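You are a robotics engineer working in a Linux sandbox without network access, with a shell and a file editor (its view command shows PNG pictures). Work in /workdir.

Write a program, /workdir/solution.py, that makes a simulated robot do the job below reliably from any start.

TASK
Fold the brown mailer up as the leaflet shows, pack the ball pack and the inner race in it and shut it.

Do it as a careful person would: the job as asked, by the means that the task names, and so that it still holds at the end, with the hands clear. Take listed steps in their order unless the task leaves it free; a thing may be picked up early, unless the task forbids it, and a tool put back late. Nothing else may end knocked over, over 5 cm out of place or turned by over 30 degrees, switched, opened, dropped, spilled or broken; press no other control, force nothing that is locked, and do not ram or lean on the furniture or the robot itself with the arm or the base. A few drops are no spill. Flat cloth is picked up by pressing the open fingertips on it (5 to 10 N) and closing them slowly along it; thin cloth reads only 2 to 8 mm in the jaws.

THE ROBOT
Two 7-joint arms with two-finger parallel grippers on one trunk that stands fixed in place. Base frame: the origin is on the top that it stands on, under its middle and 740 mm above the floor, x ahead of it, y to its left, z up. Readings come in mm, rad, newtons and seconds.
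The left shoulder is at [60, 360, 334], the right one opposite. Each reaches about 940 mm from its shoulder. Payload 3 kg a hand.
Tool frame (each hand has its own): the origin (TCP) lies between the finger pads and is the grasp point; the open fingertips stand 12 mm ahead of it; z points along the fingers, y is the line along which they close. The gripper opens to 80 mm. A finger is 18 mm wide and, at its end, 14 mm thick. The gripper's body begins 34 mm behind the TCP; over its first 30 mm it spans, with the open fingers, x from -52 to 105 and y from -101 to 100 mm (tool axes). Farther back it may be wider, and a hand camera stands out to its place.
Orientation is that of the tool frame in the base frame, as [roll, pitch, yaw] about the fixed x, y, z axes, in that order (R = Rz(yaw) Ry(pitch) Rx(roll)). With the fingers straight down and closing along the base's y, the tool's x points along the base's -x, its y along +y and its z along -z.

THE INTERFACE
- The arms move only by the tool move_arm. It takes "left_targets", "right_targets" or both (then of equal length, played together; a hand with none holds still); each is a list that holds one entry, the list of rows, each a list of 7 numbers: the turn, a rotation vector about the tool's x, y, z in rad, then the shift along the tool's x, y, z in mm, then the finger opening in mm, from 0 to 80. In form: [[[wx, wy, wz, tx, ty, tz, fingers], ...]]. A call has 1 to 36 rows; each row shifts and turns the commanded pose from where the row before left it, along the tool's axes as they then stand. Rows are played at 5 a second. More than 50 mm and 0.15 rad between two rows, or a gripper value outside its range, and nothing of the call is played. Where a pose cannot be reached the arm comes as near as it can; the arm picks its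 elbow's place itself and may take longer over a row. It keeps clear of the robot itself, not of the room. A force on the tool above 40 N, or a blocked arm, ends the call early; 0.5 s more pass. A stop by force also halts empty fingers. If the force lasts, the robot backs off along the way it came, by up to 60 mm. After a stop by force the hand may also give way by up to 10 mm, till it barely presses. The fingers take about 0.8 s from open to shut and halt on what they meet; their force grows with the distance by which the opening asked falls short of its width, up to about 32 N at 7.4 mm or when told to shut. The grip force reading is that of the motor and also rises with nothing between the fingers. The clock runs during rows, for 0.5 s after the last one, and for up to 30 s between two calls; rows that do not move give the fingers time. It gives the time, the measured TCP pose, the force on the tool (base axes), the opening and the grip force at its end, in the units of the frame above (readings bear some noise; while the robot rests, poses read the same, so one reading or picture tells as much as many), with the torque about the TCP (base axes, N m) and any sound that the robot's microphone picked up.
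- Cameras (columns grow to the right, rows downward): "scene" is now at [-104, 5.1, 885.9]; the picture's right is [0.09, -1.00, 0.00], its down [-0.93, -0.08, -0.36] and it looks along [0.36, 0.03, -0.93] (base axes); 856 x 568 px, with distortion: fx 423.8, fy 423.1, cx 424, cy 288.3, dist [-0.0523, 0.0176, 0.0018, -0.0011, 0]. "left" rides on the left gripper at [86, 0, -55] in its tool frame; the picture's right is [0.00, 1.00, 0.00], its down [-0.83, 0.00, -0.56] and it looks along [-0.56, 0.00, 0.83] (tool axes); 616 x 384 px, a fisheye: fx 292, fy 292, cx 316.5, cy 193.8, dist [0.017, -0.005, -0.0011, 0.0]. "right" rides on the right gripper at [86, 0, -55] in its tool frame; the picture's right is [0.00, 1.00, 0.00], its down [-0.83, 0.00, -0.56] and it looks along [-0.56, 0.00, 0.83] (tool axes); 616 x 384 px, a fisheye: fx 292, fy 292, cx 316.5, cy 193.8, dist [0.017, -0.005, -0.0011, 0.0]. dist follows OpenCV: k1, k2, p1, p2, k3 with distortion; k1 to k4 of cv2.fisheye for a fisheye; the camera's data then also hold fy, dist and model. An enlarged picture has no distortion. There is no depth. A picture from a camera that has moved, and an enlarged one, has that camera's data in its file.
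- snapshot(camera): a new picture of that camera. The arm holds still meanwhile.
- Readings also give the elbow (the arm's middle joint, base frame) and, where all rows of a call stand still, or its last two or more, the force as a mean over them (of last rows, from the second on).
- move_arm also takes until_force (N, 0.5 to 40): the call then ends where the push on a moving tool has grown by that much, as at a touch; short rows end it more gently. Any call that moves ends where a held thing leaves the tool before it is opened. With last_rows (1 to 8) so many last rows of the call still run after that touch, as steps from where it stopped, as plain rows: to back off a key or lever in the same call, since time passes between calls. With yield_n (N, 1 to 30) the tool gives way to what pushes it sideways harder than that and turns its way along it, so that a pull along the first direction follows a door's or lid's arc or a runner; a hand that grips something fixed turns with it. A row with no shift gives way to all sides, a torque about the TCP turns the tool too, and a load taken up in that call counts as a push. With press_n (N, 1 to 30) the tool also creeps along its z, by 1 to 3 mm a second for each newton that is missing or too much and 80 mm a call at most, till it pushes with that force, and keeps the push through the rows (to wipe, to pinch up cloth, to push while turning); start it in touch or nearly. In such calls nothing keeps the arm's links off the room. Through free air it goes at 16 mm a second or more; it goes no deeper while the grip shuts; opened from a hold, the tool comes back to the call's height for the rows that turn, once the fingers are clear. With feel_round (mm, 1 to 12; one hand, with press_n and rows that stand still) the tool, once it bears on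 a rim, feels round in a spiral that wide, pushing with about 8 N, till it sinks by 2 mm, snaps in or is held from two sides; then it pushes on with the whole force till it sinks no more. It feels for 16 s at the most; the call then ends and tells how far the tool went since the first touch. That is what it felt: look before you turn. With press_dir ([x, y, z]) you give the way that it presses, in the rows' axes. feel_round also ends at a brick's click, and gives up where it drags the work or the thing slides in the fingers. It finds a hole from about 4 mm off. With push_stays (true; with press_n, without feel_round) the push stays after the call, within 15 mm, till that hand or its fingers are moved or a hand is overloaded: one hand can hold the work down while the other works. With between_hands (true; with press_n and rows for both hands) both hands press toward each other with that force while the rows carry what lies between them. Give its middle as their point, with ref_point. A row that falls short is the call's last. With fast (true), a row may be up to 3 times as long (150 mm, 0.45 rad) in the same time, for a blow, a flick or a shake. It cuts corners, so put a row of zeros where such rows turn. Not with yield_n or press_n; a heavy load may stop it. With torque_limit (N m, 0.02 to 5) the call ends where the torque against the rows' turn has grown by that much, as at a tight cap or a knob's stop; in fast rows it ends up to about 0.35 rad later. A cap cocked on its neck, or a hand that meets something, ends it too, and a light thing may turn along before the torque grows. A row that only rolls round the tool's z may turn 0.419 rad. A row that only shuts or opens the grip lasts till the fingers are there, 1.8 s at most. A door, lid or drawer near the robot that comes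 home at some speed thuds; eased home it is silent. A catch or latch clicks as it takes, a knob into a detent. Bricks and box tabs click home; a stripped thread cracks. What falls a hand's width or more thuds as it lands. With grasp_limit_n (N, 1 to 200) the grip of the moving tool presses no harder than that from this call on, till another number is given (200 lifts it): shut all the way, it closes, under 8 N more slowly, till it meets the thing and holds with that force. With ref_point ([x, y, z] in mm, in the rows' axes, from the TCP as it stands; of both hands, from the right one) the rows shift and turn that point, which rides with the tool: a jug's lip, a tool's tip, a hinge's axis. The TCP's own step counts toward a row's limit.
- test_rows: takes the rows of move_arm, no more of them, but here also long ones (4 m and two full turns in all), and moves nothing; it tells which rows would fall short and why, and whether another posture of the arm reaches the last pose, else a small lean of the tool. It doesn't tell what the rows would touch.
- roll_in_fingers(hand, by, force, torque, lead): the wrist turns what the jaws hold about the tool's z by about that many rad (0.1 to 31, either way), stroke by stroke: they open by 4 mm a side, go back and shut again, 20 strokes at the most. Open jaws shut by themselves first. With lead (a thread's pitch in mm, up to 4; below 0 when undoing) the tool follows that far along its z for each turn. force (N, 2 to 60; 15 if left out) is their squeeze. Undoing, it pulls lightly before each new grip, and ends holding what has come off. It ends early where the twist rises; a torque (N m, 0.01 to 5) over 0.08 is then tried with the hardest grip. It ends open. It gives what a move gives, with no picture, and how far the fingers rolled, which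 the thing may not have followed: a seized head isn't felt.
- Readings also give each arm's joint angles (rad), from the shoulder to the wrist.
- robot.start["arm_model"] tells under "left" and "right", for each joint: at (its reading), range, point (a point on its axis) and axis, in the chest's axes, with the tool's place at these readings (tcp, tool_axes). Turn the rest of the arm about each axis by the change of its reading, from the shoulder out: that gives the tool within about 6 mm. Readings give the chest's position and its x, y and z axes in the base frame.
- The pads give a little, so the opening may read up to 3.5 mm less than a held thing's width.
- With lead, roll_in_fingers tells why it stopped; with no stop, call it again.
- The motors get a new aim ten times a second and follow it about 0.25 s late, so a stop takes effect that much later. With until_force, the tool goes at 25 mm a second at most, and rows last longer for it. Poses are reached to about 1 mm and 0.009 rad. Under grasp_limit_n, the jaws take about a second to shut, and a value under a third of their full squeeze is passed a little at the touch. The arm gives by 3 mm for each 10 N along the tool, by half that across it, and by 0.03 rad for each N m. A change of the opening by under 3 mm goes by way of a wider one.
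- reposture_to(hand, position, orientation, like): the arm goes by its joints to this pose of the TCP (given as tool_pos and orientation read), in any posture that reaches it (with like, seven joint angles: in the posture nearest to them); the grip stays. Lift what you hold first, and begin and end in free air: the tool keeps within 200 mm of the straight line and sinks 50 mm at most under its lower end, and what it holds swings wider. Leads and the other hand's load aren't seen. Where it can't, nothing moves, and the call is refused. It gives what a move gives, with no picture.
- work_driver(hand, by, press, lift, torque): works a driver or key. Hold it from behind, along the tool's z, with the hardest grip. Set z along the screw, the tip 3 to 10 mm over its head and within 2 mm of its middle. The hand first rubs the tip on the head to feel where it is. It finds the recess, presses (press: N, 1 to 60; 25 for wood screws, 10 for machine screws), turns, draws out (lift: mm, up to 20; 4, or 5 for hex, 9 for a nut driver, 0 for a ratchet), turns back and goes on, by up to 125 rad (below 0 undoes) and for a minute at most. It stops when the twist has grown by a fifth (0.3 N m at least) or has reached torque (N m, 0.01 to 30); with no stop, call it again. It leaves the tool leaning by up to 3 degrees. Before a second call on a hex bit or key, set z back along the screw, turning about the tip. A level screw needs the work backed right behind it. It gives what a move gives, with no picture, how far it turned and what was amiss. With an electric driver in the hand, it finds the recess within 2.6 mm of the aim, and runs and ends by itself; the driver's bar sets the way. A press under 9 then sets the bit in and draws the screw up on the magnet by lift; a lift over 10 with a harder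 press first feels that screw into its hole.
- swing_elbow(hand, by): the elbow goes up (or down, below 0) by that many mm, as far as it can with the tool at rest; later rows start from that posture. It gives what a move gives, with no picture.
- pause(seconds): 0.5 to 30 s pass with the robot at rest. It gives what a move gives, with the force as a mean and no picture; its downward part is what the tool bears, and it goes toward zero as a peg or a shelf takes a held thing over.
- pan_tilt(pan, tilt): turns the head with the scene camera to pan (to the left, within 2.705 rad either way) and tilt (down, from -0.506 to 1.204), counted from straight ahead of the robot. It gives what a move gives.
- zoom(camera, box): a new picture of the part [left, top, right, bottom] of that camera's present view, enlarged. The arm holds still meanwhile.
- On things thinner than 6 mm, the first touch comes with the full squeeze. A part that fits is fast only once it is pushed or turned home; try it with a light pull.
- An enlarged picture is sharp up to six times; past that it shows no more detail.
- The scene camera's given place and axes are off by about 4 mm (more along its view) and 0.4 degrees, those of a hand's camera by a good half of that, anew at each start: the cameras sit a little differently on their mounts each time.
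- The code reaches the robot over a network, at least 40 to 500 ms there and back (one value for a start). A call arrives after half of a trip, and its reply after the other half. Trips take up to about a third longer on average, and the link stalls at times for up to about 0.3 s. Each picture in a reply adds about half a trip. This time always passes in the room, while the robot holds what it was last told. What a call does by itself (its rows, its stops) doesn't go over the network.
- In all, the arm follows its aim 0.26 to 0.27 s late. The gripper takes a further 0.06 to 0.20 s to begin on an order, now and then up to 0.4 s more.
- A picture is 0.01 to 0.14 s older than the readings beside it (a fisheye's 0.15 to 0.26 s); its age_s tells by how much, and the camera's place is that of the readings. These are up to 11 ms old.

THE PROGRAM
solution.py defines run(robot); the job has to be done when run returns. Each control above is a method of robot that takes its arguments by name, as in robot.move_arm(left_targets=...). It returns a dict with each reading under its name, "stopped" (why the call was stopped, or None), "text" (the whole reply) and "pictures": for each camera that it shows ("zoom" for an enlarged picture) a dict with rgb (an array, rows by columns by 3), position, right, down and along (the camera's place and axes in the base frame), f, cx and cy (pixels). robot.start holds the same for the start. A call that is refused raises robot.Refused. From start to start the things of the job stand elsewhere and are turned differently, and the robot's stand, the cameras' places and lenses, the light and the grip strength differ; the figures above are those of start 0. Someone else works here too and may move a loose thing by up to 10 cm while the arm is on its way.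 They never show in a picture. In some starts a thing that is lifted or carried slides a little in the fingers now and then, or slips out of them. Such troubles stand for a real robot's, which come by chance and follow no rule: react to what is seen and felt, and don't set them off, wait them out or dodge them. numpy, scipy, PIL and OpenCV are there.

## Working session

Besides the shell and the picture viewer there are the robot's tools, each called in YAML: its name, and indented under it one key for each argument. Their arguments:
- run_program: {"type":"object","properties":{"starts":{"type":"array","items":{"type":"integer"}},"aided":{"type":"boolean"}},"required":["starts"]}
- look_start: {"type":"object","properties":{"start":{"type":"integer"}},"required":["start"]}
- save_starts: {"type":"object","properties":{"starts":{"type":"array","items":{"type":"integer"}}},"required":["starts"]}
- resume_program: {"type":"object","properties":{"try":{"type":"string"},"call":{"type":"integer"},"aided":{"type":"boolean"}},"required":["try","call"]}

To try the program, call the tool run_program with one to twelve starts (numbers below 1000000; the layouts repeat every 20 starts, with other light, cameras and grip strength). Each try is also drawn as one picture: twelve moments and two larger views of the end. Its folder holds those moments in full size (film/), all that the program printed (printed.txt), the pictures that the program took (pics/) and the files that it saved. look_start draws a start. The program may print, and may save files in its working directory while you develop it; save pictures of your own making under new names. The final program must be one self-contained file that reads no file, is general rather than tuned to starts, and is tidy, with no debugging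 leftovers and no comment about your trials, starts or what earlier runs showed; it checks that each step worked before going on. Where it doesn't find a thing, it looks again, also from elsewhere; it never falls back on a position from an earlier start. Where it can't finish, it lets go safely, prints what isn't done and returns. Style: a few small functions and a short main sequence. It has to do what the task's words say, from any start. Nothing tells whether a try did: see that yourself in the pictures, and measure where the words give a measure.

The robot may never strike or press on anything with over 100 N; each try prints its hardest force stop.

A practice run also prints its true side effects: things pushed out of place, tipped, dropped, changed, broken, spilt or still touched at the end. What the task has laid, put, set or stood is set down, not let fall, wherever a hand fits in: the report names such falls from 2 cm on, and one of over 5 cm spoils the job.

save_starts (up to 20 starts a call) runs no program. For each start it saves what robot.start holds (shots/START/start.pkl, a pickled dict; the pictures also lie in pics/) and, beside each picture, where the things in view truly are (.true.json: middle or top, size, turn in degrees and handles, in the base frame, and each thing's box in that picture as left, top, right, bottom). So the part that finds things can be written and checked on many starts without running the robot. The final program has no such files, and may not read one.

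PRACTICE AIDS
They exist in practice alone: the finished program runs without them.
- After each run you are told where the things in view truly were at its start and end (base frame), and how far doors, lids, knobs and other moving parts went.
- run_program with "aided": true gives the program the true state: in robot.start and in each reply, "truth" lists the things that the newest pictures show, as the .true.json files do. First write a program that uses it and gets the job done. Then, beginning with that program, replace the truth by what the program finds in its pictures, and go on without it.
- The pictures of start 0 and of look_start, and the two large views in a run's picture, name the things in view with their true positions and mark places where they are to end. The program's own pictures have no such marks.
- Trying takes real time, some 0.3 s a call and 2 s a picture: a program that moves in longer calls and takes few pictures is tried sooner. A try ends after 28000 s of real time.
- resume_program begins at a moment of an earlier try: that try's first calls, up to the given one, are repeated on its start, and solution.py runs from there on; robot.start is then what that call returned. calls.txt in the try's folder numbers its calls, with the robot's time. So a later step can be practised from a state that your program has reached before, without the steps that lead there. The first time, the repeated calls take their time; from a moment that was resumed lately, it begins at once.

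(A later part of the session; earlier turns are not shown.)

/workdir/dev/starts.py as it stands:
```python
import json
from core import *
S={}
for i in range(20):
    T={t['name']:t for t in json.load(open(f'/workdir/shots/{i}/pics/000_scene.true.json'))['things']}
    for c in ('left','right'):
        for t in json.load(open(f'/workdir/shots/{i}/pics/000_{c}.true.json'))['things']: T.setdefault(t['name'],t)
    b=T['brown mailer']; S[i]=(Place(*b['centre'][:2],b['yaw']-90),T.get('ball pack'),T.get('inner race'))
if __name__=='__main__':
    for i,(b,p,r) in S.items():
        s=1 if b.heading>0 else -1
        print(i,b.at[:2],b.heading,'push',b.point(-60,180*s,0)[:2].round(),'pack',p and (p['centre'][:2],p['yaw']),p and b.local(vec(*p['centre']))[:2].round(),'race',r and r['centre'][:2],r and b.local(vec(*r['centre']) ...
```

```bash
cd /workdir/dev; cat stages.py drive.py; cat ../solution.py
```

```text
from drive import *
VAR={}
def angle(arms,name,default=-1): return lib.truth(arms.robot.snapshot(camera='scene')).get(name,{}).get('now',default)
def walls(arms,eyes):
    raise_front_wall(arms,eyes.flat_blank()); turn_round(arms,eyes,eyes.flat_blank())
    raise_back_wall(arms,eyes.box(),*VAR.get('press',())); rest(arms,LEFT,RIGHT)
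def leave(arms,hand,box):
    let_go(arms,hand,40,130); arms.go(hand,*way_out(box,hand,arms.aim[hand][1])); rest(arms,hand)
def side(arms,eyes,hand,slant,*then):
    here=station(eyes,hand)
    slide(arms,-hand,grip_front_wall(arms,-hand,eyes.box(),slant,66,235,here,*then),here); eyes.box()
    fold_ears(arms,hand,here); raise_side(arms,hand,here)
    roll_in(arms,hand,here); eyes.shot(NAME[hand]); rest(arms,hand)
    leave(arms,-hand,slide(arms,-hand,here,*then) if then else here)
def wing(arms,eyes,hand,*then):
    here=station(eyes,hand)
    slide(arms,-hand,grip_front_wall(arms,-hand,eyes.box(),0,8,235,here,*then),here); eyes.box()
    arms.robot.chunk=8; fold_wing(arms,hand,here); arms.robot.chunk=0; rest(arms,hand)
    leave(arms,-hand,slide(arms,-hand,here,*then) if then else here)
def packing(arms,eyes):
    for name,y in ('inner race',-28),('ball pack',25):
        for _ in range(4):
            item=eyes.item(name); box=eyes.box()
            if np.all(abs(box.local(item.at)[:2])<(56,90)): break
            grip=choose_grip(arms,name,item); print(name,item.at,np.round(grip))
            try:
                if grip[1]>25: park(arms,eyes,name,item,*grip)
                else: pack(arms,eyes,box,name,item,*grip,y)
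            except Failed as e: print('RETRY',e); h=from_foot(item)[0]; arms.go(h,arms.shifted(h,0,0,100),(vec(*arms.aim[h][0][:2],330),arms.aim[h][1],80)); rest(arms,h)
def clear_table(arms,eyes):
    for name in 'inner race','ball pack':
        item=eyes.item(name); grip=choose_grip(arms,name,item); print(name,item.at,np.round(grip))
        if grip[1]>25 or item.at[0]>300 and abs(item.at[1])<295: park(arms,eyes,name,item,*grip)
def closing(arms,eyes):
    crease_tuck(arms,RIGHT,eyes.box(),-1); rest(arms,RIGHT); shut_lid(arms,RIGHT,eyes.box(),-1); rest(arms,RIGHT)
PACK=Place(325,0,0); SHUT=Place(320,0,90)
import sys,os,traceback; sys.path.insert(0,'/workdir/dev')
from job import *
import job, core, lib
np.set_printoptions(precision=1,suppress=True,linewidth=200)
class Spy:
    """logs each call"""
    chunk=0
    def __init__(s,robot,level=1): s.r=robot; s.start=robot.start; s.n=0; s.Refused=robot.Refused; s.level=level; s.last=robot.start
    def __getattr__(s,name):
        f=getattr(s.r,name)
        if name=='test_rows': return f
        def call(**kw):
            keys=[k for k in kw if k.endswith('_targets')]
            if name=='move_arm' and s.chunk and len(kw[keys[0]][0])>s.chunk and 'press_n' not in kw and 'until_force' not in kw:
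                for i in range(0,len(kw[keys[0]][0]),s.chunk):
                    r=call(**{**kw,**{k:[kw[k][0][i:i+s.chunk]] for k in keys}})
                    if r['stopped']: break
                return r
            r=f(**kw); s.n+=1; s.last=r
            st=[x.name for x in traceback.extract_stack() if x.filename.endswith('job.py')]; ln=[x.lineno for x in traceback.extract_stack() if x.filename.endswith('job.py')]
            hs=[h for h in ('left','right') if h+'_targets' in kw or kw.get('hand')==h]
            t=' '.join('%s p%s F%s g%.1f %s'%(h[0],np.round(r[h+'_tool_pos'],1).tolist(),str(np.round(r[h+'_force']).astype(int).tolist())+('T%.2f'%np.linalg.norm(r[h+'_wrist_torque']) if np.linalg.norm(r.get(h+'_wrist_torque',0))>0.15 else ''),r[h+'_finger_gap'],np.round(r[h+'_joint angles'],1).tolist() if name!='move_arm' else '') for h in hs).replace(', ',',')
            txt=r.get('text','') or ''; snd=[l[:200] for l in txt.split('\n') if l.strip() and not l.startswith(('time','left_','right_','chest','head pan','stopped','truth','{','[',' ','left joints','right joints','stops so far')) and name!='snapshot']
            with open('log.txt','a') as o: print(s.n,'%.0f'%r.get('time',0),name[:4],'%s:%s'%(st[-1][:12],ln[-1]) if st else '',t,(r.get('stopped') or '')[:75],*snd,'|',brief(r),file=o)
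            return r
        return call
SH={'front wall':'F','back wall':'B','lid':'L','tuck':'T','tuck flap':'T','front ear':'fe','back ear':'be','outer wall':'o','wall top':'t','inner wall':'i','lid wing':'w'}
def brief(r):
    T=lib.truth(r); out=[]
    for n,t in T.items():
        if 'now' in t and abs(t['now'])>=2.5:
            w=n.split(); out.append((w[0][0]+SH.get(' '.join(w[1:]),n) if w[0] in('left','right') else SH.get(n,n))+'%.0f'%t['now'])
    b=T.get('base')
    return ' '.join(out)+(' @%.0f,%.0f,%.0f y%.0f t%.0f'%(*b['centre'],b['yaw']%360,b['tilt']) if b else '')
EDGE={}
import json,vision
class TrueEyes:
    def __init__(s,arms,edge=400): s.arms=arms; s.edge=edge; s.k=0
    def shot(s,camera,zoom=None):
        r=s.arms.robot.zoom(camera=camera,box=zoom) if zoom else s.arms.robot.snapshot(camera=camera)
        pic=r['pictures']['zoom' if zoom else camera]; s.k+=1; name='look%03d'%s.k
        tag='/'.join(x.name for x in traceback.extract_stack() if x.filename.endswith(('job.py','stages.py','drive.py')) and x.name!='shot')
        lib.save(name+'.png',pic['rgb'])
        meta={k:(v.tolist() if hasattr(v,'tolist') else v) for k,v in pic.items() if k!='rgb'}
        meta.update(tag=tag,camera=camera,zoom=zoom,truth=r.get('truth'),joints={NAME[h]:s.arms.read(h,'joint angles').tolist() for h in NAME},gaps={NAME[h]:float(s.arms.read(h,'finger_gap')) for h in NAME})
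        json.dump(meta,open(name+'.json','w')); return r
    def flat_blank(s):
        r=s.shot('scene'); T=lib.truth(r); flat=max([abs(t.get('now',0)) for t in T.values()])<3
        px=vision.project(r['pictures']['scene'],np.array([[x,y,0] for x in(-60 if flat else 60,700) for y in(-330,330)]))
        s.shot('scene',[int(v) for v in(*px.min(0),*px.max(0))])
        if 'base' not in T: raise Failed('no base seen')
        B=lib.fitbox(r) if flat else lib.truebox(r)
        return Place(B.o[0],B.o[1],np.degrees(np.arctan2(B.R[1,0],B.R[0,0])))
    def calibrate(s):
        b=s.flat_blank()
        for az in 0,180:
            axes=lean(az,30); s.arms.prepare(RIGHT,(vec(320,0,360)-axes@vec(86,0,-55),axes)); s.shot('right')
        rest(s.arms,RIGHT)
    def aside(s,hand):
        s.arms.prepare(hand,(vec(370,310*hand,220),lean(0,45))); r=s.shot(NAME[hand]); rest(s.arms,hand); return r
    def item(s,name):
        T=lib.truth(s.shot('scene'))
        if name not in T: T=lib.truth(s.aside(LEFT if name=='ball pack' else RIGHT))
        t=T[name]; return Place(*t['centre'][:2],t['yaw'])
    def item_below(s,hand,name,item):
        t=lib.truth(s.shot(NAME[hand])).get(name)
        if t and np.hypot(*(item.at[:2]-t['centre'][:2]))>2: print('MOVED',name,item.at,t['centre'])
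        return Place(*t['centre'][:2],t['yaw']) if t else item
    def box(s): return s.flat_blank().turned(180)

def begin(robot,edge=400):
    if 'arm_model' not in robot.start:
        import pickle; robot.start['arm_model']=pickle.load(open('/workdir/shots/0/start.pkl','rb'))['arm_model']
    arms=Arms(Spy(robot))
    for h in NAME:
        if arms.opening[h]<5: arms.opening[h]=0
    return arms,TrueEyes(arms,edge)
import sys; sys.path.insert(0,'/workdir/dev')
from stages import *
from starts import S
def up(arms):
    for h in NAME: arms.go(h,(vec(*arms.aim[h][0][:2],330),arms.aim[h][1],80)); rest(arms,h)
def run(robot):
    arms,eyes=begin(robot)
    try:
        rest(arms,LEFT,RIGHT); b=eyes.flat_blank(); n=min(S,key=lambda i:np.linalg.norm(S[i][0].at-b.at)+abs(S[i][0].heading-b.heading)); print('layout',n)
        if n in (1,12): VAR['press']=((164,),)
        eyes.calibrate(); eyes.aside(LEFT); eyes.aside(RIGHT)
        try: clear_table(arms,eyes)
        except Failed as e: print('FAILED',e); up(arms)
        bring_to_edge(arms,eyes); walls(arms,eyes)
        side(arms,eyes,LEFT,35); side(arms,eyes,RIGHT,0,PACK)
        packing(arms,eyes)
        wing(arms,eyes,RIGHT); wing(arms,eyes,LEFT,Place(320,0,0),SHUT)
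        arms.robot.chunk=6
        closing(arms,eyes)
        arms.robot.pause(seconds=3)
    except Failed as e: print('FAILED',e)
    eyes.box()
```

```bash
cd /workdir/dev; cat vision.py
```

```text
from core import *


def project(picture, points):
    """Where points of the base frame lie in a picture."""
    x, y, z = np.moveaxis((points - vec(*picture["position"])) @ np.transpose([picture[a] for a in ("right", "down", "along")]), -1, 0)
    k = picture.get("dist", np.zeros(5))
    if picture.get("model") == "fisheye":
        r = np.hypot(x, y) + 1e-9
        t = np.arctan2(r, z)
        u, v = np.stack([x, y]) * t / r * np.polyval([*k[::-1], 1], t * t)
    else:
        x, y = x / z, y / z
        r2 = x * x + y * y
        gain = 1 + k[0] * r2 + k[1] * r2 ** 2
        u, v = x * gain + 2 * k[2] * x * y + k[3] * (r2 + 2 * x * x), y * gain + k[2] * (r2 + 2 * y * y) + 2 * k[3] * x * y
    return np.stack([u * picture["f"] + picture["cx"], v * picture.get("fy", picture["f"]) + picture["cy"]], -1)


def grid(xs, ys, z=0):
    return np.stack(np.meshgrid(xs, ys, [z], indexing="ij"), -1)[:, :, 0]


def top_view(picture, image, points):
    """What an image of the picture shows at a grid of points."""
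    return cv2.remap(np.float32(image), np.float32(project(picture, points)), None, cv2.INTER_LINEAR)


def mirrored(half):
    return half + [(x, -y) for x, y in half[::-1]]


def slab(outline, *heights):
    """Points round the rim of a flat solid."""
    sides = zip(outline, np.roll(outline, -1, 0))
    rim = np.vstack([np.linspace(a, b, 1 + int(np.linalg.norm(b - a) / 9), endpoint=False) for a, b in sides])
    return np.array([(*p, z) for z in heights for p in rim])


def card_panels():
    """name: (parent, the way it juts out, its crease's distance that way, outline). x points from the front wall to the lid."""
    panels = {"base": (None, X, 0, mirrored([(-56.5, 93), (56.5, 93)])),
              "front": ("base", -X, 56.5, mirrored([(-56.5, 90), (-122.5, 90)])),
              "back": ("base", X, 56.5, mirrored([(56.5, 90), (121.5, 90)])),
              "lid": ("back", X, 121.5, mirrored([(121.5, 82.5), (232, 82.5)])),
              "tuck": ("lid", X, 232, mirrored([(232, 77.5), (271, 77.5), (281, 74.5), (288, 68), (291, 58)]))}
    ear = [(60, 89.5), (60, 143), (104, 143), (119, 118), (120, 89.5)]
    sides = {"front ear": ("front", 89.5, [(-x, y) for x, y in ear]), "back ear": ("back", 89.5, ear),
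             "outer": ("base", 93, [(-58.5, 93), (-58.5, 158), (58.5, 158), (58.5, 93)]),
             "top": ("outer", 158, [(-56, 158), (-56, 165), (56, 165), (56, 158)]),
             "inner": ("top", 165, [(-54, 165), (-51.5, 230), (51.5, 230), (54, 165)]),
             "wing": ("lid", 82.5, [(125, 82.5), (127, 97), (135, 111), (150, 126), (171, 138), (206, 138), (227, 82.5)])}
    for side in NAME:
        for name, (parent, crease, outline) in sides.items():
            panels[name, side] = (parent if parent in panels else (parent, side), side * Y, crease, [(x, side * y) for x, y in outline])
    return {name: (*panel[:3], slab(panel[3], -1.5, 1.5)) for name, panel in panels.items()}


PANELS = card_panels()


def card_solids(box, folds):
    """The corners of each panel, in the base frame; folds gives the creases' angles."""
    frames, solids = {None: (box.at + 1.5 * Z, box.axes)}, []
    for name, (parent, way, crease, outline) in PANELS.items():
        origin, axes = frames[parent]
        turn = axes @ rot(np.cross(way, Z), folds[name]) if folds.get(name) else axes
        frames[name] = origin + (axes - turn) @ way * crease, turn
        solids.append(frames[name][0] + outline @ turn.T)
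    return solids


def balanced(picture):
    """The picture's colours, with the grey table as 1, 1, 1."""
    table = top_view(picture, picture["rgb"], grid(range(60, 380, 8), range(-480, 480, 8))).reshape(-1, 3)
    table = table[table.min(1) > 8]
    table = table[table.sum(1) < np.percentile(table.sum(1), 45)]
    return cv2.GaussianBlur(picture["rgb"].astype(np.float32), (0, 0), 0.7) / np.median(table, 0)


def warmth(picture):
    red, _, blue = np.moveaxis(balanced(picture), 2, 0)
    return (red - blue) / (red + blue + 0.2)


def brown(picture):
    """1 where the picture is brown, -1 where it is not."""
    return np.clip((warmth(picture) - 0.13) / 0.06, -1, 1)


def silhouette(picture, solids):
    shape = np.zeros(picture["rgb"].shape[:2], np.uint8)
    for solid in solids:
        cv2.fillConvexPoly(shape, cv2.convexHull(np.round(16 * project(picture, solid)).astype(np.int32)), 255, cv2.LINE_AA, 4)
    return shape


def distances(marks):
    """How many pixels each point lies outside the part where the marks are over zero."""
    fine = np.uint8(cv2.resize(np.float32(marks), None, fx=3, fy=3) > 0)
    outside, inside = (cv2.distanceTransform(part, cv2.DIST_L2, 5) for part in (1 - fine, fine))
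    return cv2.resize(outside - inside, marks.shape[::-1], interpolation=cv2.INTER_AREA) / 3


def sample(image, pixels, beyond=50):
    return map_coordinates(image, pixels.T[::-1], float, order=1, cval=beyond)


def match_rims(marks, views, spreads):
    """The changes v, of about the given spreads, that lay the rims of views(v), pairs of picture and solids, on the rims of the marks."""
    fields, count = [distances(part) for part in marks], len(spreads)
    spreads = np.hstack([spreads, [0.7] * len(marks)])

    def misses(v):
        parts = zip(fields, views(v[:count]), rims, v[count:])
        return np.hstack([sample(field, project(picture, np.vstack(solids)[rim])) + blur for field, (picture, solids), rim, blur in parts])

    v = 0 * spreads
    for width in 16, 6, 2, 1.2:
        rims = [sample(cv2.blur(silhouette(picture, solids), (5, 5)), project(picture, np.vstack(solids)), 255) < 200 for picture, solids in views(v[:count])]
        v = least_squares(lambda v: np.hstack([width * np.tanh(misses(v) / width), v / spreads]), v, x_scale=spreads, ftol=1e-3, max_nfev=12).x
    return v[:count], np.mean(abs(misses(v)) < 2)


def moved(place, v):
    return Place(*place.at[:2] + v[:2], place.heading + v[2])


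def remounted(picture, v):
    """The picture with its camera shifted (mm) and turned (degrees) along its own axes."""
    axes = np.transpose([picture[a] for a in ("right", "down", "along")])
    right, down, along = (axes @ rot(v[3:], 1)).T
    return {**picture, "position": picture["position"] + axes @ v[:3], "right": right, "down": down, "along": along}


def search(picture, marks, solids_at, near, turns, cell):
    """The place on the table where a thing covers the marks best."""
    points = grid(np.arange(-90, 750, cell), np.arange(-530, 530, cell))
    seen, found = top_view(picture, marks, points), []
    row, column = np.int32((near.at - points[0, 0])[:2] / cell)
    for turn in turns:
        shape = top_view(picture, silhouette(picture, solids_at(Place(*points[row, column, :2], near.heading + turn))) / 255, points)
        _, score, _, spot = cv2.minMaxLoc(cv2.filter2D(seen, -1, shape, anchor=(int(column), int(row)), borderType=cv2.BORDER_CONSTANT))
        found.append((score * (1 - abs(turn) / 5000), *points[spot[::-1]][:2], near.heading + turn))
    return Place(*max(found)[1:])


def find_card(picture, folds, near, free=()):
    """The card's place, the angles of its creases, of which the free ones are measured, and the share of its rim that agrees."""
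    def state(v):
        return moved(box, v), {**folds, **{name: folds.get(name, 0) + by for name, by in zip(free, v[3:])}}

    marks = brown(picture)
    box = search(picture, marks, lambda place: card_solids(place, folds), near, range(-180, 180, 12), 6)
    v, share = match_rims([marks], lambda v: [(picture, card_solids(*state(v)))], [30, 30, 15] + [15] * len(free))
    return *state(v), share


def calibrate(scene, hand_pictures, box):
    """How the scene camera and the hand's camera sit on their mounts, from pictures of the flat blank."""
    def views(v):
        solids = card_solids(moved(box, v), {})
        return [(remounted(scene, v[3:9]), solids)] + [(remounted(picture, v[9:]), solids) for picture in hand_pictures]

    v, _ = match_rims([brown(picture) for picture in (scene, *hand_pictures)], views, [30, 30, 15] + 2 * [3, 3, 4, 0.3, 0.3, 0.3])
    return moved(box, v), v[3:9], v[9:]


def find_edge(pictures):
    """The x of the table's front edge, where the brightness steps along a straight line."""
    points, steps = grid(np.arange(330, 480), np.arange(-400, 400, 3)), 0
    for picture in pictures:
        light = top_view(picture, np.log(balanced(picture).mean(2) + 0.1), points)
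        clear = cv2.erode(np.uint8(top_view(picture, brown(picture), points) < 0), np.ones((5, 5)))
        steps += (np.clip(np.gradient(light, axis=0), -0.08, 0.08) * clear).sum(1)
    return points[np.argmax(np.convolve(steps, np.ones(3), "same")), 0, 0]


def open_table(points):
    """Which points lie on the table, clear of the mast and of the arms' feet."""
    x, y, _ = np.moveaxis(points, -1, 0)
    return (x > -30) & (x < 420) & (abs(y) < 515) & (np.hypot(x, y) > 90) & (np.hypot(x - 45, abs(y) - 360) > 125)


def find_race(picture, near):
    """The place of the dark hole in a grey ring, or None."""
    points = grid(np.arange(-60, 450, 1.5), np.arange(-540, 540, 1.5), 20)
    light = top_view(picture, np.log(balanced(picture).mean(2) + 0.1), points)
    tinted = top_view(picture, abs(warmth(picture)) > 0.15, points)
    x, y = np.mgrid[-21:22:1.5, -21:22:1.5]
    radius, sector = np.hypot(x, y), np.floor(np.arctan2(y, x) / np.pi * 4) % 8

    def mean(image, part):
        return cv2.filter2D(image, -1, part / part.sum())

    ring = np.min([mean(light - tinted, (abs(radius - 15) < 4) & (sector == k)) for k in range(8)], 0)
    hole = np.max([mean(light, (radius < 7.5) & (sector // 2 == k)) for k in range(4)], 0)
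    _, score, _, spot = cv2.minMaxLoc((ring - hole) * open_table(points))
    return Place(*points[spot[::-1]][:2], 0), score


def find_pack(picture, near):
    """The place of the blue carton with its white label, or None."""
    def solids(place):
        return [place.at + slab(mirrored([(-27, 19), (27, 19)]), 0, 19) @ place.axes.T]

    blue, points = np.clip((-warmth(picture) - 0.22) / 0.08, -1, 1), grid(np.arange(-60, 450, 3), np.arange(-540, 540, 3), 15)
    _, score, _, spot = cv2.minMaxLoc(cv2.blur(np.float32(top_view(picture, blue, points) > 0), (13, 13)) * open_table(points))
    pack = Place(*points[spot[::-1]][:2], 0)
    around = silhouette(picture, [pack.at + slab(mirrored([(-48, 48), (48, 48)]), 15)]) > 0
    white = np.minimum(balanced(picture).min(2) - 1.7, -brown(picture))
    marks = np.where(around, np.clip(np.maximum(blue, white), -1, 1), -1)
    pack = search(picture, marks, solids, pack, range(-90, 90, 15), 3)
    v, share = match_rims([marks], lambda v: [(picture, solids(moved(pack, v)))], [10, 10, 15])
    return moved(pack, v), (score, share)
```

```bash
cd /workdir/dev; cat ghost.py g13.py starts.py lg.sh
```

```text
"""kinematic dry run: min-norm arm tracking, clearances, choice of postures"""
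from kin import *
from post import family
import traceback
def step(h,q,p,R):
    for i in range(8):
        F=frames(h,q); e=np.r_[(p-F[-1][:3,3])/300,Rot.from_matrix(R@F[-1][:3,:3].T).as_rotvec()]
        if abs(e).max()<1e-3: break
        J=jac(h,F); q=q+J.T@np.linalg.solve(J@J.T+1e-4*np.eye(6),e)
    return q,abs(e).max()*300
def spheres(h,q):
    F=frames(h,q); o=[T[:3,3] for T in F]; S=[]
    seg=lambda a,b,r,n:[(*(a+(b-a)*t),r) for t in np.linspace(0,1,n)]
    S+=seg(o[1],o[2],65,4)[1:]+[(*(o[3]+s*35*F[3][:3,2]),65) for s in(-1,1)]
    k=o[4]-384*F[4][:3,2]; S+=seg(k,o[4]-200*F[4][:3,2],60,3)+seg(o[4]-200*F[4][:3,2]+70*F[4][:3,1],o[4]+70*F[4][:3,1],48,4)+[(*o[4],55)]
    S+=seg(o[6]-35*F[6][:3,2],o[6]+90*F[6][:3,2],48,3); T=F[-1]
    S+=[(*(T@[x,y,z,1])[:3],r) for x,y,z,r in[(0,-78,-62,28),(0,78,-62,28),(0,-30,-65,30),(0,30,-65,30),(94,0,-66,24),(-35,0,-63,22),(0,0,-8,18)]]
    return A(S)
def clear(h,q):
    S=spheres(h,q); P,r=S[:,:3],S[:,3]; c={}
    c['wall']=(535-abs(P[:,1])-r).min(); c['mast']=(np.hypot(P[:,0],P[:,1])-55-r).min(); c['leaflet']=np.maximum(P[:,0]+96-r,P[:,2]-r-400).min()
    c['table']=np.maximum(P[:-7,2]-r[:-7],P[:-7,0]-r[:-7]-412).min()
    for b in HANDS:
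        d=P[5:]-BASE[b]; d[:,2]-=np.clip(d[:,2],0,333); c['base'+b[0]]=(np.linalg.norm(d,axis=1)-r[5:]-85).min()
    m=np.minimum(q-LO,HI-q); c['q%d'%(m.argmin()+1)]=m.min()*150-10
    return c
def apart(qs):
    a,b=spheres('left',qs['left']),spheres('right',qs['right']); return (np.linalg.norm(a[:,None,:3]-b[:,:3],axis=2)-a[:,None,3]-b[:,3]).min()
START=pickle.load(open('/workdir/shots/0/start.pkl','rb'))
import core
CH={n:core.Chain(START,h) for h,n in core.NAME.items()}
def where():
    st=[x for x in traceback.extract_stack() if x.filename.endswith('job.py')]; return '/'.join('%s:%d'%(x.name[:10],x.lineno) for x in st[-2:])
class Track:
    lim=15; was={}; quiet=False
    def __init__(s): s.q={h:A(START[h+'_joint angles']) for h in HANDS}; s.bad={}; s.worst={}
    def note(s,h,err=0):
        o='left' if h=='right' else 'right'; c={k:v.min() for k,v in CH[h].gaps(s.q[h][None],CH[o].balls(s.q[o][None])).items()}; c['err']=100-err*50
        for k,v in c.items():
            if v<s.lim: s.bad[h[0]+' '+k]=min(s.bad.get(h[0]+' '+k,99),round(v))
    def row(s,h,p,R): s.q[h],err=step(h,s.q[h],p,R); s.note(h,err)
    def joint_way(s,h,p,R,like):
        q0=s.q[h]; q1,err=step(h,A(like),p,R); P0=fk(h,q0)[0]; out=[]; dev=0
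        for t in np.linspace(0,1,15)[1:]:
            s.q[h]=q0+(q1-q0)*t; s.note(h,err); out.append(fk(h,s.q[h])); dev=max(dev,np.linalg.norm(out[-1][0]-P0-(p-P0)*t))
        if dev>70: s.bad['astray']=round(dev)
        return out
    def fill(s,r):
        for k,v in s.bad.items():
            if k!='astray' and v<s.worst.get(k,(99,))[0]: s.worst[k]=(v,where().split('/')[-1])
        bad=s.bad; s.bad={k:v for k,v in bad.items() if v<s.was.get(k,99)-4}; s.was=bad
        if s.bad and not s.quiet: print('  [arm]',where(),s.bad,{h[0]:s.q[h].round(1).tolist() for h in HANDS if any(k[0]==h[0] for k in s.bad)})
        s.bad={}
        r.update({h+'_joint angles':s.q[h] for h in HANDS}); r['arm_model']=START['arm_model']; r['chest position']=START['chest position']; return r
class Ghost:
    thick=3
    class Refused(Exception): pass
    def __init__(s):
        s.T=Track(); s.cmd={h:fk(h,s.T.q[h]) for h in HANDS}; s.gap={h:80 for h in HANDS}; s.start=s.reply()
    def reply(s,why=None):
        r={'stopped':why,'text':'','pictures':{},'time':0}
        for h in HANDS: r.update({h+'_tool_pos':s.cmd[h][0],h+'_orientation':Rot.from_matrix(s.cmd[h][1]).as_euler('xyz'),h+'_force':np.zeros(3),h+'_wrist_torque':np.zeros(3),h+'_finger_gap':max(s.gap[h],s.thick)})
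        return s.T.fill(r)
    def move_arm(s,left_targets=None,right_targets=None,until_force=None,**kw):
        rows={h:t[0] for h,t in (('left',left_targets),('right',right_targets)) if t}; n=len(next(iter(rows.values())))
        for k in range(n//2 if until_force else n):
            for h in rows:
                r=A(rows[h][k]); p,R=s.cmd[h]; s.cmd[h]=(p+R@r[3:6],R@Rot.from_rotvec(r[:3]).as_matrix()); s.gap[h]=r[6]; s.T.row(h,*s.cmd[h])
        return s.reply('as much as was asked' if until_force else None)
    def reposture_to(s,hand,position,orientation,like=None):
        s.cmd[hand]=(A(position),Rot.from_euler('xyz',orientation).as_matrix()); s.T.joint_way(hand,*s.cmd[hand],like); return s.reply()
    def snapshot(s,camera): return s.reply()
    def test_rows(s,**kw): return {'text':'every row is in reach'}
    def pause(s,seconds): return s.reply()
import sys; sys.path.insert(0,'/workdir')
from stages import *
from ghost import Ghost,Track
import solution,drive,stages
from starts import S
Track.quiet=True
G=Ghost(); G.chunk=0
class E(TrueEyes):
    b=Place(332,0,3)
    def shot(s,*a): pass
    def flat_blank(s): G.thick=3; return s.b
    def box(s): G.thick=3; return s.w
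    w=Place(303,50,0)
    n=0
    def item(s,n): s.n+=1; return Place(345,360*(1 if n=='ball pack' else -1),0) if s.n not in (4,6) else s.w
    def item_below(s,h,n,i): G.thick=40; return i
def begin(r):
    arms=Arms(G); e=E(arms); sl=job.slide
    def slide2(*a): e.w=sl(*a); return e.w
    job.slide=stages.slide=slide2
    return arms,e
se=job.seat; cnt=[0]
def seat2(*a): se(*a); cnt[0]+=1; return cnt[0]%2==0
job.seat=seat2
solution.begin=begin; solution.run(G); print(G.T.worst)
import json
from core import *
S={}
for i in range(20):
    T={t['name']:t for t in json.load(open(f'/workdir/shots/{i}/pics/000_scene.true.json'))['things']}
    for c in ('left','right'):
        for t in json.load(open(f'/workdir/shots/{i}/pics/000_{c}.true.json'))['things']: T.setdefault(t['name'],t)
    b=T['brown mailer']; S[i]=(Place(*b['centre'][:2],b['yaw']-90),T.get('ball pack'),T.get('inner race'))
if __name__=='__main__':
    for i,(b,p,r) in S.items():
        s=1 if b.heading>0 else -1
        print(i,b.at[:2],b.heading,'push',b.point(-60,180*s,0)[:2].round(),'pack',p and (p['centre'][:2],p['yaw']),p and b.local(vec(*p['centre']))[:2].round(),'race',r and r['centre'][:2],r and b.local(vec(*r['centre']))[:2].round())
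#!/bin/bash
# lg.sh [from] [to] : log of the newest run (Q=1 keeps joint angles)
d=${D:-$(ls -d /workdir/runs/* | tail -1)}; echo $d; sed -n "${1:-1},${2:-\$}p" $d/log.txt | { [ -n "$Q" ] && cat || sed 's/ \[[-0-9.,]*\]//'; } | sed 's/stopped in //; s/the force on the tool//; s/ move / /; s/  */ /g' | cut -c1-260
```

```bash
cd /workdir/dev; cat looks.py v3.py v5.py v6.py; cat lib.py | head -80
```

```text
import glob,json,sys
from vision import *
import lib
def load(f):
    p=lib.load(f[:-5]); p['file']=f[len('/workdir/runs/'):-5]; p['T']=lib.truth(p) if p.get('truth') else {}; return p
def run_looks(d): return [load(f) for f in sorted(glob.glob(d+'/look*.json'))]
RUNS=sorted(glob.glob('/workdir/runs/05[01]_start*'))
def sheet(ims,cols,w,out='/workdir/pics/m.png'):
    ims=[cv2.resize(np.ascontiguousarray(i),(w,int(w*ims[0].shape[0]/ims[0].shape[1])),interpolation=cv2.INTER_AREA) for i in ims]
    ims+=[ims[0]*0]*(-len(ims)%cols); lib.save(out,np.vstack([np.hstack(ims[i:i+cols]) for i in range(0,len(ims),cols)]))
def true_box(p):
    B=lib.fitbox(p,lib.PIV); return Place(B.o[0],B.o[1],np.degrees(np.arctan2(B.R[1,0],B.R[0,0]))+180)
TN={'front wall':'front','back wall':'back','lid':'lid','tuck flap':'tuck'}
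for n,s in (('left',1),('right',-1)):
    TN.update({n+' front ear':('front ear',s),n+' back ear':('back ear',s),n+' outer wall':('outer',s),n+' wall top':('top',s),n+' inner wall':('inner',s),n+' lid wing':('wing',s)})
def true_folds(p): return {TN[n]:t['now'] for n,t in p['T'].items() if n in TN}
def err(b,t): return np.r_[(b.at-t.at)[:2],(b.heading-t.heading+180)%360-180]
np.set_printoptions(precision=1,suppress=True,linewidth=200)
from looks import *
import time,pickle
C={}
for r in RUNS:
    L=run_looks(r); H=[p for p in L if p['tag']=='calibrate']; A=[p for p in L if p['tag']=='aside' and p['camera']=='right']; Z_=[p for p in L if p['zoom']][0]; t=true_box(Z_)
    g=Place(t.at[0]+6,t.at[1]-5,t.heading+2); t0=time.time()
    b2=calibrate(Z_,H,g)[0]; b,vs,vh=calibrate(Z_,H+A,g); C[r]=vs,vh
    print(r[-11:],err(b2,t),err(b,t),vs[:3],np.round(vs[3:],2).tolist(),vh[:3],np.round(vh[3:],2).tolist(),'%.1fs'%(time.time()-t0))
pickle.dump(C,open('/tmp/cal.pkl','wb'))
print({k:np.round(Z_[k],3).tolist() for k in('along','right')},{k:np.round(L[0][k],3).tolist() for k in('along','right')})
from looks import *
import time,pickle,collections
C=pickle.load(open('/tmp/cal.pkl','rb')); rng=np.random.default_rng(0)
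def both(d): return {(k,s):v for k,v in d.items() for s in (1,-1)}
def sidef(s): return {('front ear',s):90,('back ear',s):90,('outer',s):90,('top',s):82,('inner',s):98}
def stage(p):
    f=true_folds(p); g=lambda k,d=0:f.get(k,d); out={}; free=[]
    if g('front')>20: out['front']=53; free=['front']; name='F'
    else: return 'flat',{},[]
    if g('back')>60: out.update(both({'back ear':-30}),back=87); free+=['back']; name='B'
    for s in 1,-1:
        if g(('outer',s))>60 or g(('top',s))>60: out.update(sidef(s),front=89); name='S%d'%(('outer',-s) in out); free=['back']
    for s in 1,-1:
        if g(('wing',s))>60: out['wing',s]=95; free+=[('wing',s)]; name='W%d'%(('wing',-s) in out)
    if g('tuck')>20: out['tuck']=35; free+=['tuck','lid']; name='T'
    if g('lid')>60: out.update(both({'wing':95}),lid=91,tuck=88,front=84,back=91); free=['lid']; name='L'
    return name,out,free
if __name__=='__main__':
  E=collections.defaultdict(list)
  for r in RUNS:
    if r[-11:] in ('050_start32','050_start70','050_start35'): continue
    L=run_looks(r); last=None; base=None
    for p in L:
        if not p['zoom'] or 'base' not in p['T']: continue
        rest_=all(abs(p['joints'][h][3]-2.3)<.5 and abs(p['joints'][h][1])<.45 and abs(p['joints'][h][4])<.4 for h in('left','right'))
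        name,folds,free=stage(p); t=true_box(p); key=(name,*np.round(t.at[:2]/5),rest_)
        if key==last: continue
        last=key; t0=time.time()
        b,f=fit_card(remounted(p,C[r][0]),moved(t,rng.uniform(-1,1,3)*[10,10,4]),folds,free); e=err(b,t); tf=true_folds(p)
        base=e if base is None else base
        E[name,rest_].append([*e,*(e-base)]); fe=[f[k]-tf[k] for k in free if k in tf]
        if abs(e-base).max()>2.5 or fe and np.abs(fe).max()>8: print(p['file'],name,rest_,e,np.array(fe),'%.1f'%(time.time()-t0))
  for k,v in E.items(): v=np.array(v); print(k,len(v),'rms',np.sqrt((v[:,:3]**2).mean(0)),'rel mean',v[:,3:].mean(0),'sd',v[:,3:].std(0))
from looks import *
import time,pickle,collections
C=pickle.load(open('/tmp/cal.pkl','rb')); R=collections.defaultdict(list); which=sys.argv[1]
for r in RUNS:
    L=run_looks(r); known={}; seen=set()
    if which=='edge':
        H=[remounted(p,C[r][1]) for p in L if p['tag']=='calibrate']; S=[remounted([p for p in L if p['zoom']][0],C[r][0])]
        print(find_edge(S),find_edge(H[:1]),find_edge(H[1:]),find_edge(S+H),end=' | '); continue
    name,f={'race':('inner race',find_race),'pack':('ball pack',find_pack)}[which]
    for p in L:
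        t=p['T'].get(name); kind='zoom' if p['zoom'] else p['tag'].split('/')[-1]
        if p['camera']=='scene' and not p['zoom'] or kind=='side': continue
        key=(kind,p['camera'],str(t and t['centre']))
        if key in seen and kind!='calibrate': continue
        seen.add(key)
        q=remounted(p,C[r][0]) if p['zoom'] else remounted(p,C[r][1]) if p['camera']=='right' else p
        b,sc=f(q,None); sc=np.ravel(sc)
        if not t: R[kind,'absent'].append([*sc]); 
        else:
            e=(b.at-t['centre'])[:2]; dh=(b.heading-t['yaw']+90)%180-90 if which=='pack' else 0; ok=np.hypot(*e)<8 and abs(dh)<12
            R[kind,'ok' if ok else 'wrong'].append([*sc,*e,dh])
            if not ok: print(p['file'],kind,t['centre'],b.at[:2],round(dh),np.round(sc,2).tolist())
        if not t and sc[0]>0.15: print('ABS',p['file'],kind,b.at[:2],np.round(sc,2).tolist())
for k,v in sorted(R.items()): v=np.array(v); print(k,len(v),'min',np.round(v.min(0),2).tolist(),'max',np.round(v.max(0),2).tolist())
import numpy as np, json, pickle, cv2
from scipy.spatial.transform import Rotation as Rot, Slerp
np.set_printoptions(precision=1, suppress=True, linewidth=160)
A=np.array
def unit(v):
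    v=A(v,float); return v/np.linalg.norm(v)
def frame(z,y=None,x=None):
    z=unit(z)
    if y is not None:
        y=A(y,float); y=unit(y-z*(y@z)); x=np.cross(y,z)
    else:
        x=A(x,float); x=unit(x-z*(x@z)); y=np.cross(z,x)
    return np.column_stack([x,y,z])
def rot(axis,deg): return Rot.from_rotvec(unit(axis)*np.radians(deg)).as_matrix()
DOWN=frame([0,0,-1],[0,1,0])
HANDS=('left','right')
class Bot:
    def __init__(s,robot):
        s.robot=robot; s.r=robot.start; s.cmd={}; s.gap={}
        for h in HANDS:
            s.cmd[h]=s.pose(h); s.gap[h]=float(np.clip(s.r[h+'_finger_gap'],0,80))
    def pose(s,h): return A(s.r[h+'_tool_pos'],float), Rot.from_euler('xyz',s.r[h+'_orientation']).as_matrix()
    def force(s,h): return A(s.r[h+'_force'])
    def rows(s,h,poses,gaps):
        p,R=s.cmd[h]; out=[]
        for (q,Q),g in zip(poses,gaps):
            out.append([*Rot.from_matrix(R.T@Q).as_rotvec(),*(R.T@(q-p)),float(g)]); p,R=q,Q
        return [[float(v) for v in r] for r in out]
    def line(s,h,p,R=None,step=40,turn=0.13,n=None,start=None):
        p0,R0=start or s.cmd[h]; p=A(p,float); R=R0 if R is None else R
        w=Rot.from_matrix(R0.T@R).as_rotvec()
        n=n or max(1,int(np.ceil(max(np.linalg.norm(p-p0)/step,np.linalg.norm(w)/turn))))
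        return [(p0+(p-p0)*k/n,R0@Rot.from_rotvec(w*k/n).as_matrix()) for k in range(1,n+1)]
    def play(s,paths,gaps=None,**kw):
        gaps=gaps or {}
        n=max(len(v) for v in paths.values())
        for k in range(0,n,36):
            args={}
            for h,P in paths.items():
                P=list(P)+[P[-1]]*(n-len(P))
                g=gaps.get(h,s.gap[h]); g=list(g)+[g[-1]]*(n-len(g)) if np.ndim(g) else [g]*n
                args[h+'_targets']=[s.rows(h,P[k:k+36],g[k:k+36])]
                s.cmd[h]=P[k:k+36][-1]; s.gap[h]=g[k:k+36][-1]
            for h in HANDS:
                if h not in paths: s.cmd[h]=s.pose(h)
            s.r=s.robot.move_arm(**args,**kw)
            if 'press_n' in kw:
                for h in paths: s.cmd[h]=s.pose(h)
            if s.r['stopped']:
                if 'as much as was asked' not in s.r['stopped']: print('STOPPED',s.r['stopped'][:90])
                for h in paths: s.cmd[h]=s.pose(h)
                break
        return s.r
    def go(s,h,p,R=None,gap=None,step=40,turn=0.13,**kw):
        return s.play({h:s.line(h,p,R,step,turn)},{} if gap is None else {h:gap},**kw)
    def show(s,tag=''):
        for h in HANDS:
            p,R=s.pose(h); q,Q=s.cmd[h]
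            print(tag,h,p,'err',p-q,'%.1f'%np.degrees(Rot.from_matrix(R.T@Q).magnitude()),'F',s.force(h),'gap',s.r[h+'_finger_gap'],'q',np.round(s.r[h+'_joint angles'],2).tolist())
def project(c,X):
    d=A(X,float)-A(c['position']); x,y,z=d@A(c['right']),d@A(c['down']),d@A(c['along'])
    k=c.get('dist'); fy=c.get('fy',c['f'])
    if c.get('model')=='fisheye':
        r=np.hypot(x,y)+1e-9; t=np.arctan2(r,z); td=t*(1+k[0]*t**2+k[1]*t**4+k[2]*t**6+k[3]*t**8); u,v=x/r*td,y/r*td
    else:
        u,v=x/z,y/z
        if k is not None:
            r2=u*u+v*v; m=1+k[0]*r2+k[1]*r2**2+k[4]*r2**3
            u,v=u*m+2*k[2]*u*v+k[3]*(r2+2*u*u), v*m+k[2]*(r2+2*v*v)+2*k[3]*u*v
    return np.stack([u*c['f']+c['cx'],v*fy+c['cy']],-1)
def ray(c,uv):
    uv=A(uv,float); K=A([[c['f'],0,c['cx']],[0,c.get('fy',c['f']),c['cy']],[0,0,1]]); P=uv.reshape(-1,1,2)
    if c.get('model')=='fisheye': n=cv2.fisheye.undistortPoints(P,K,A(c['dist'],float))
    else: n=cv2.undistortPoints(P,K,A(c.get('dist',np.zeros(5)),float))
    n=n.reshape(uv.shape); return n[...,:1]*A(c['right'])+n[...,1:]*A(c['down'])+A(c['along'])
def onplane(c,uv,z):
    d=ray(c,uv); P=A(c['position']); return P+d*((z-P[2])/d[...,2:])
def load(path):
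    j=json.load(open(path+'.json')); j['rgb']=cv2.imread(path+'.png')[...,::-1].copy(); return j
def save(name,rgb): cv2.imwrite(name,np.ascontiguousarray(rgb[...,::-1]))
```

```bash
cd /workdir/dev; time python v6.py pack 2>&1 | tail -50
```

```text
Traceback (most recent call last):
  File "/workdir/dev/v6.py", line 17, in <module>
    b,sc=f(q,None); sc=np.ravel(sc)
         ~^^^^^^^^
  File "/workdir/dev/vision.py", line 213, in find_pack
    pack = search(picture, marks, solids, pack, range(-90, 90, 15), 3)
  File "/workdir/dev/vision.py", line 143, in search
    _, score, _, spot = cv2.minMaxLoc(cv2.filter2D(seen, -1, shape, anchor=(int(column), int(row)), borderType=cv2.BORDER_CONSTANT))
                                      ~~~~~~~~~~~~^^^^^^^^^^^^^^^^^^^^^^^^^^^^^^^^^^^^^^^^^^^^^^^^^^^^^^^^^^^^^^^^^^^^^^^^^^^^^^^^^
cv2.error: OpenCV(4.12.0) /io/opencv/modules/imgproc/src/filterengine.hpp:367: error: (-215:Assertion failed) anchor.inside(Rect(0, 0, ksize.width, ksize.height)) in function 'normalizeAnchor'

real	0m4.995s
user	0m4.778s
sys	0m0.445s
```

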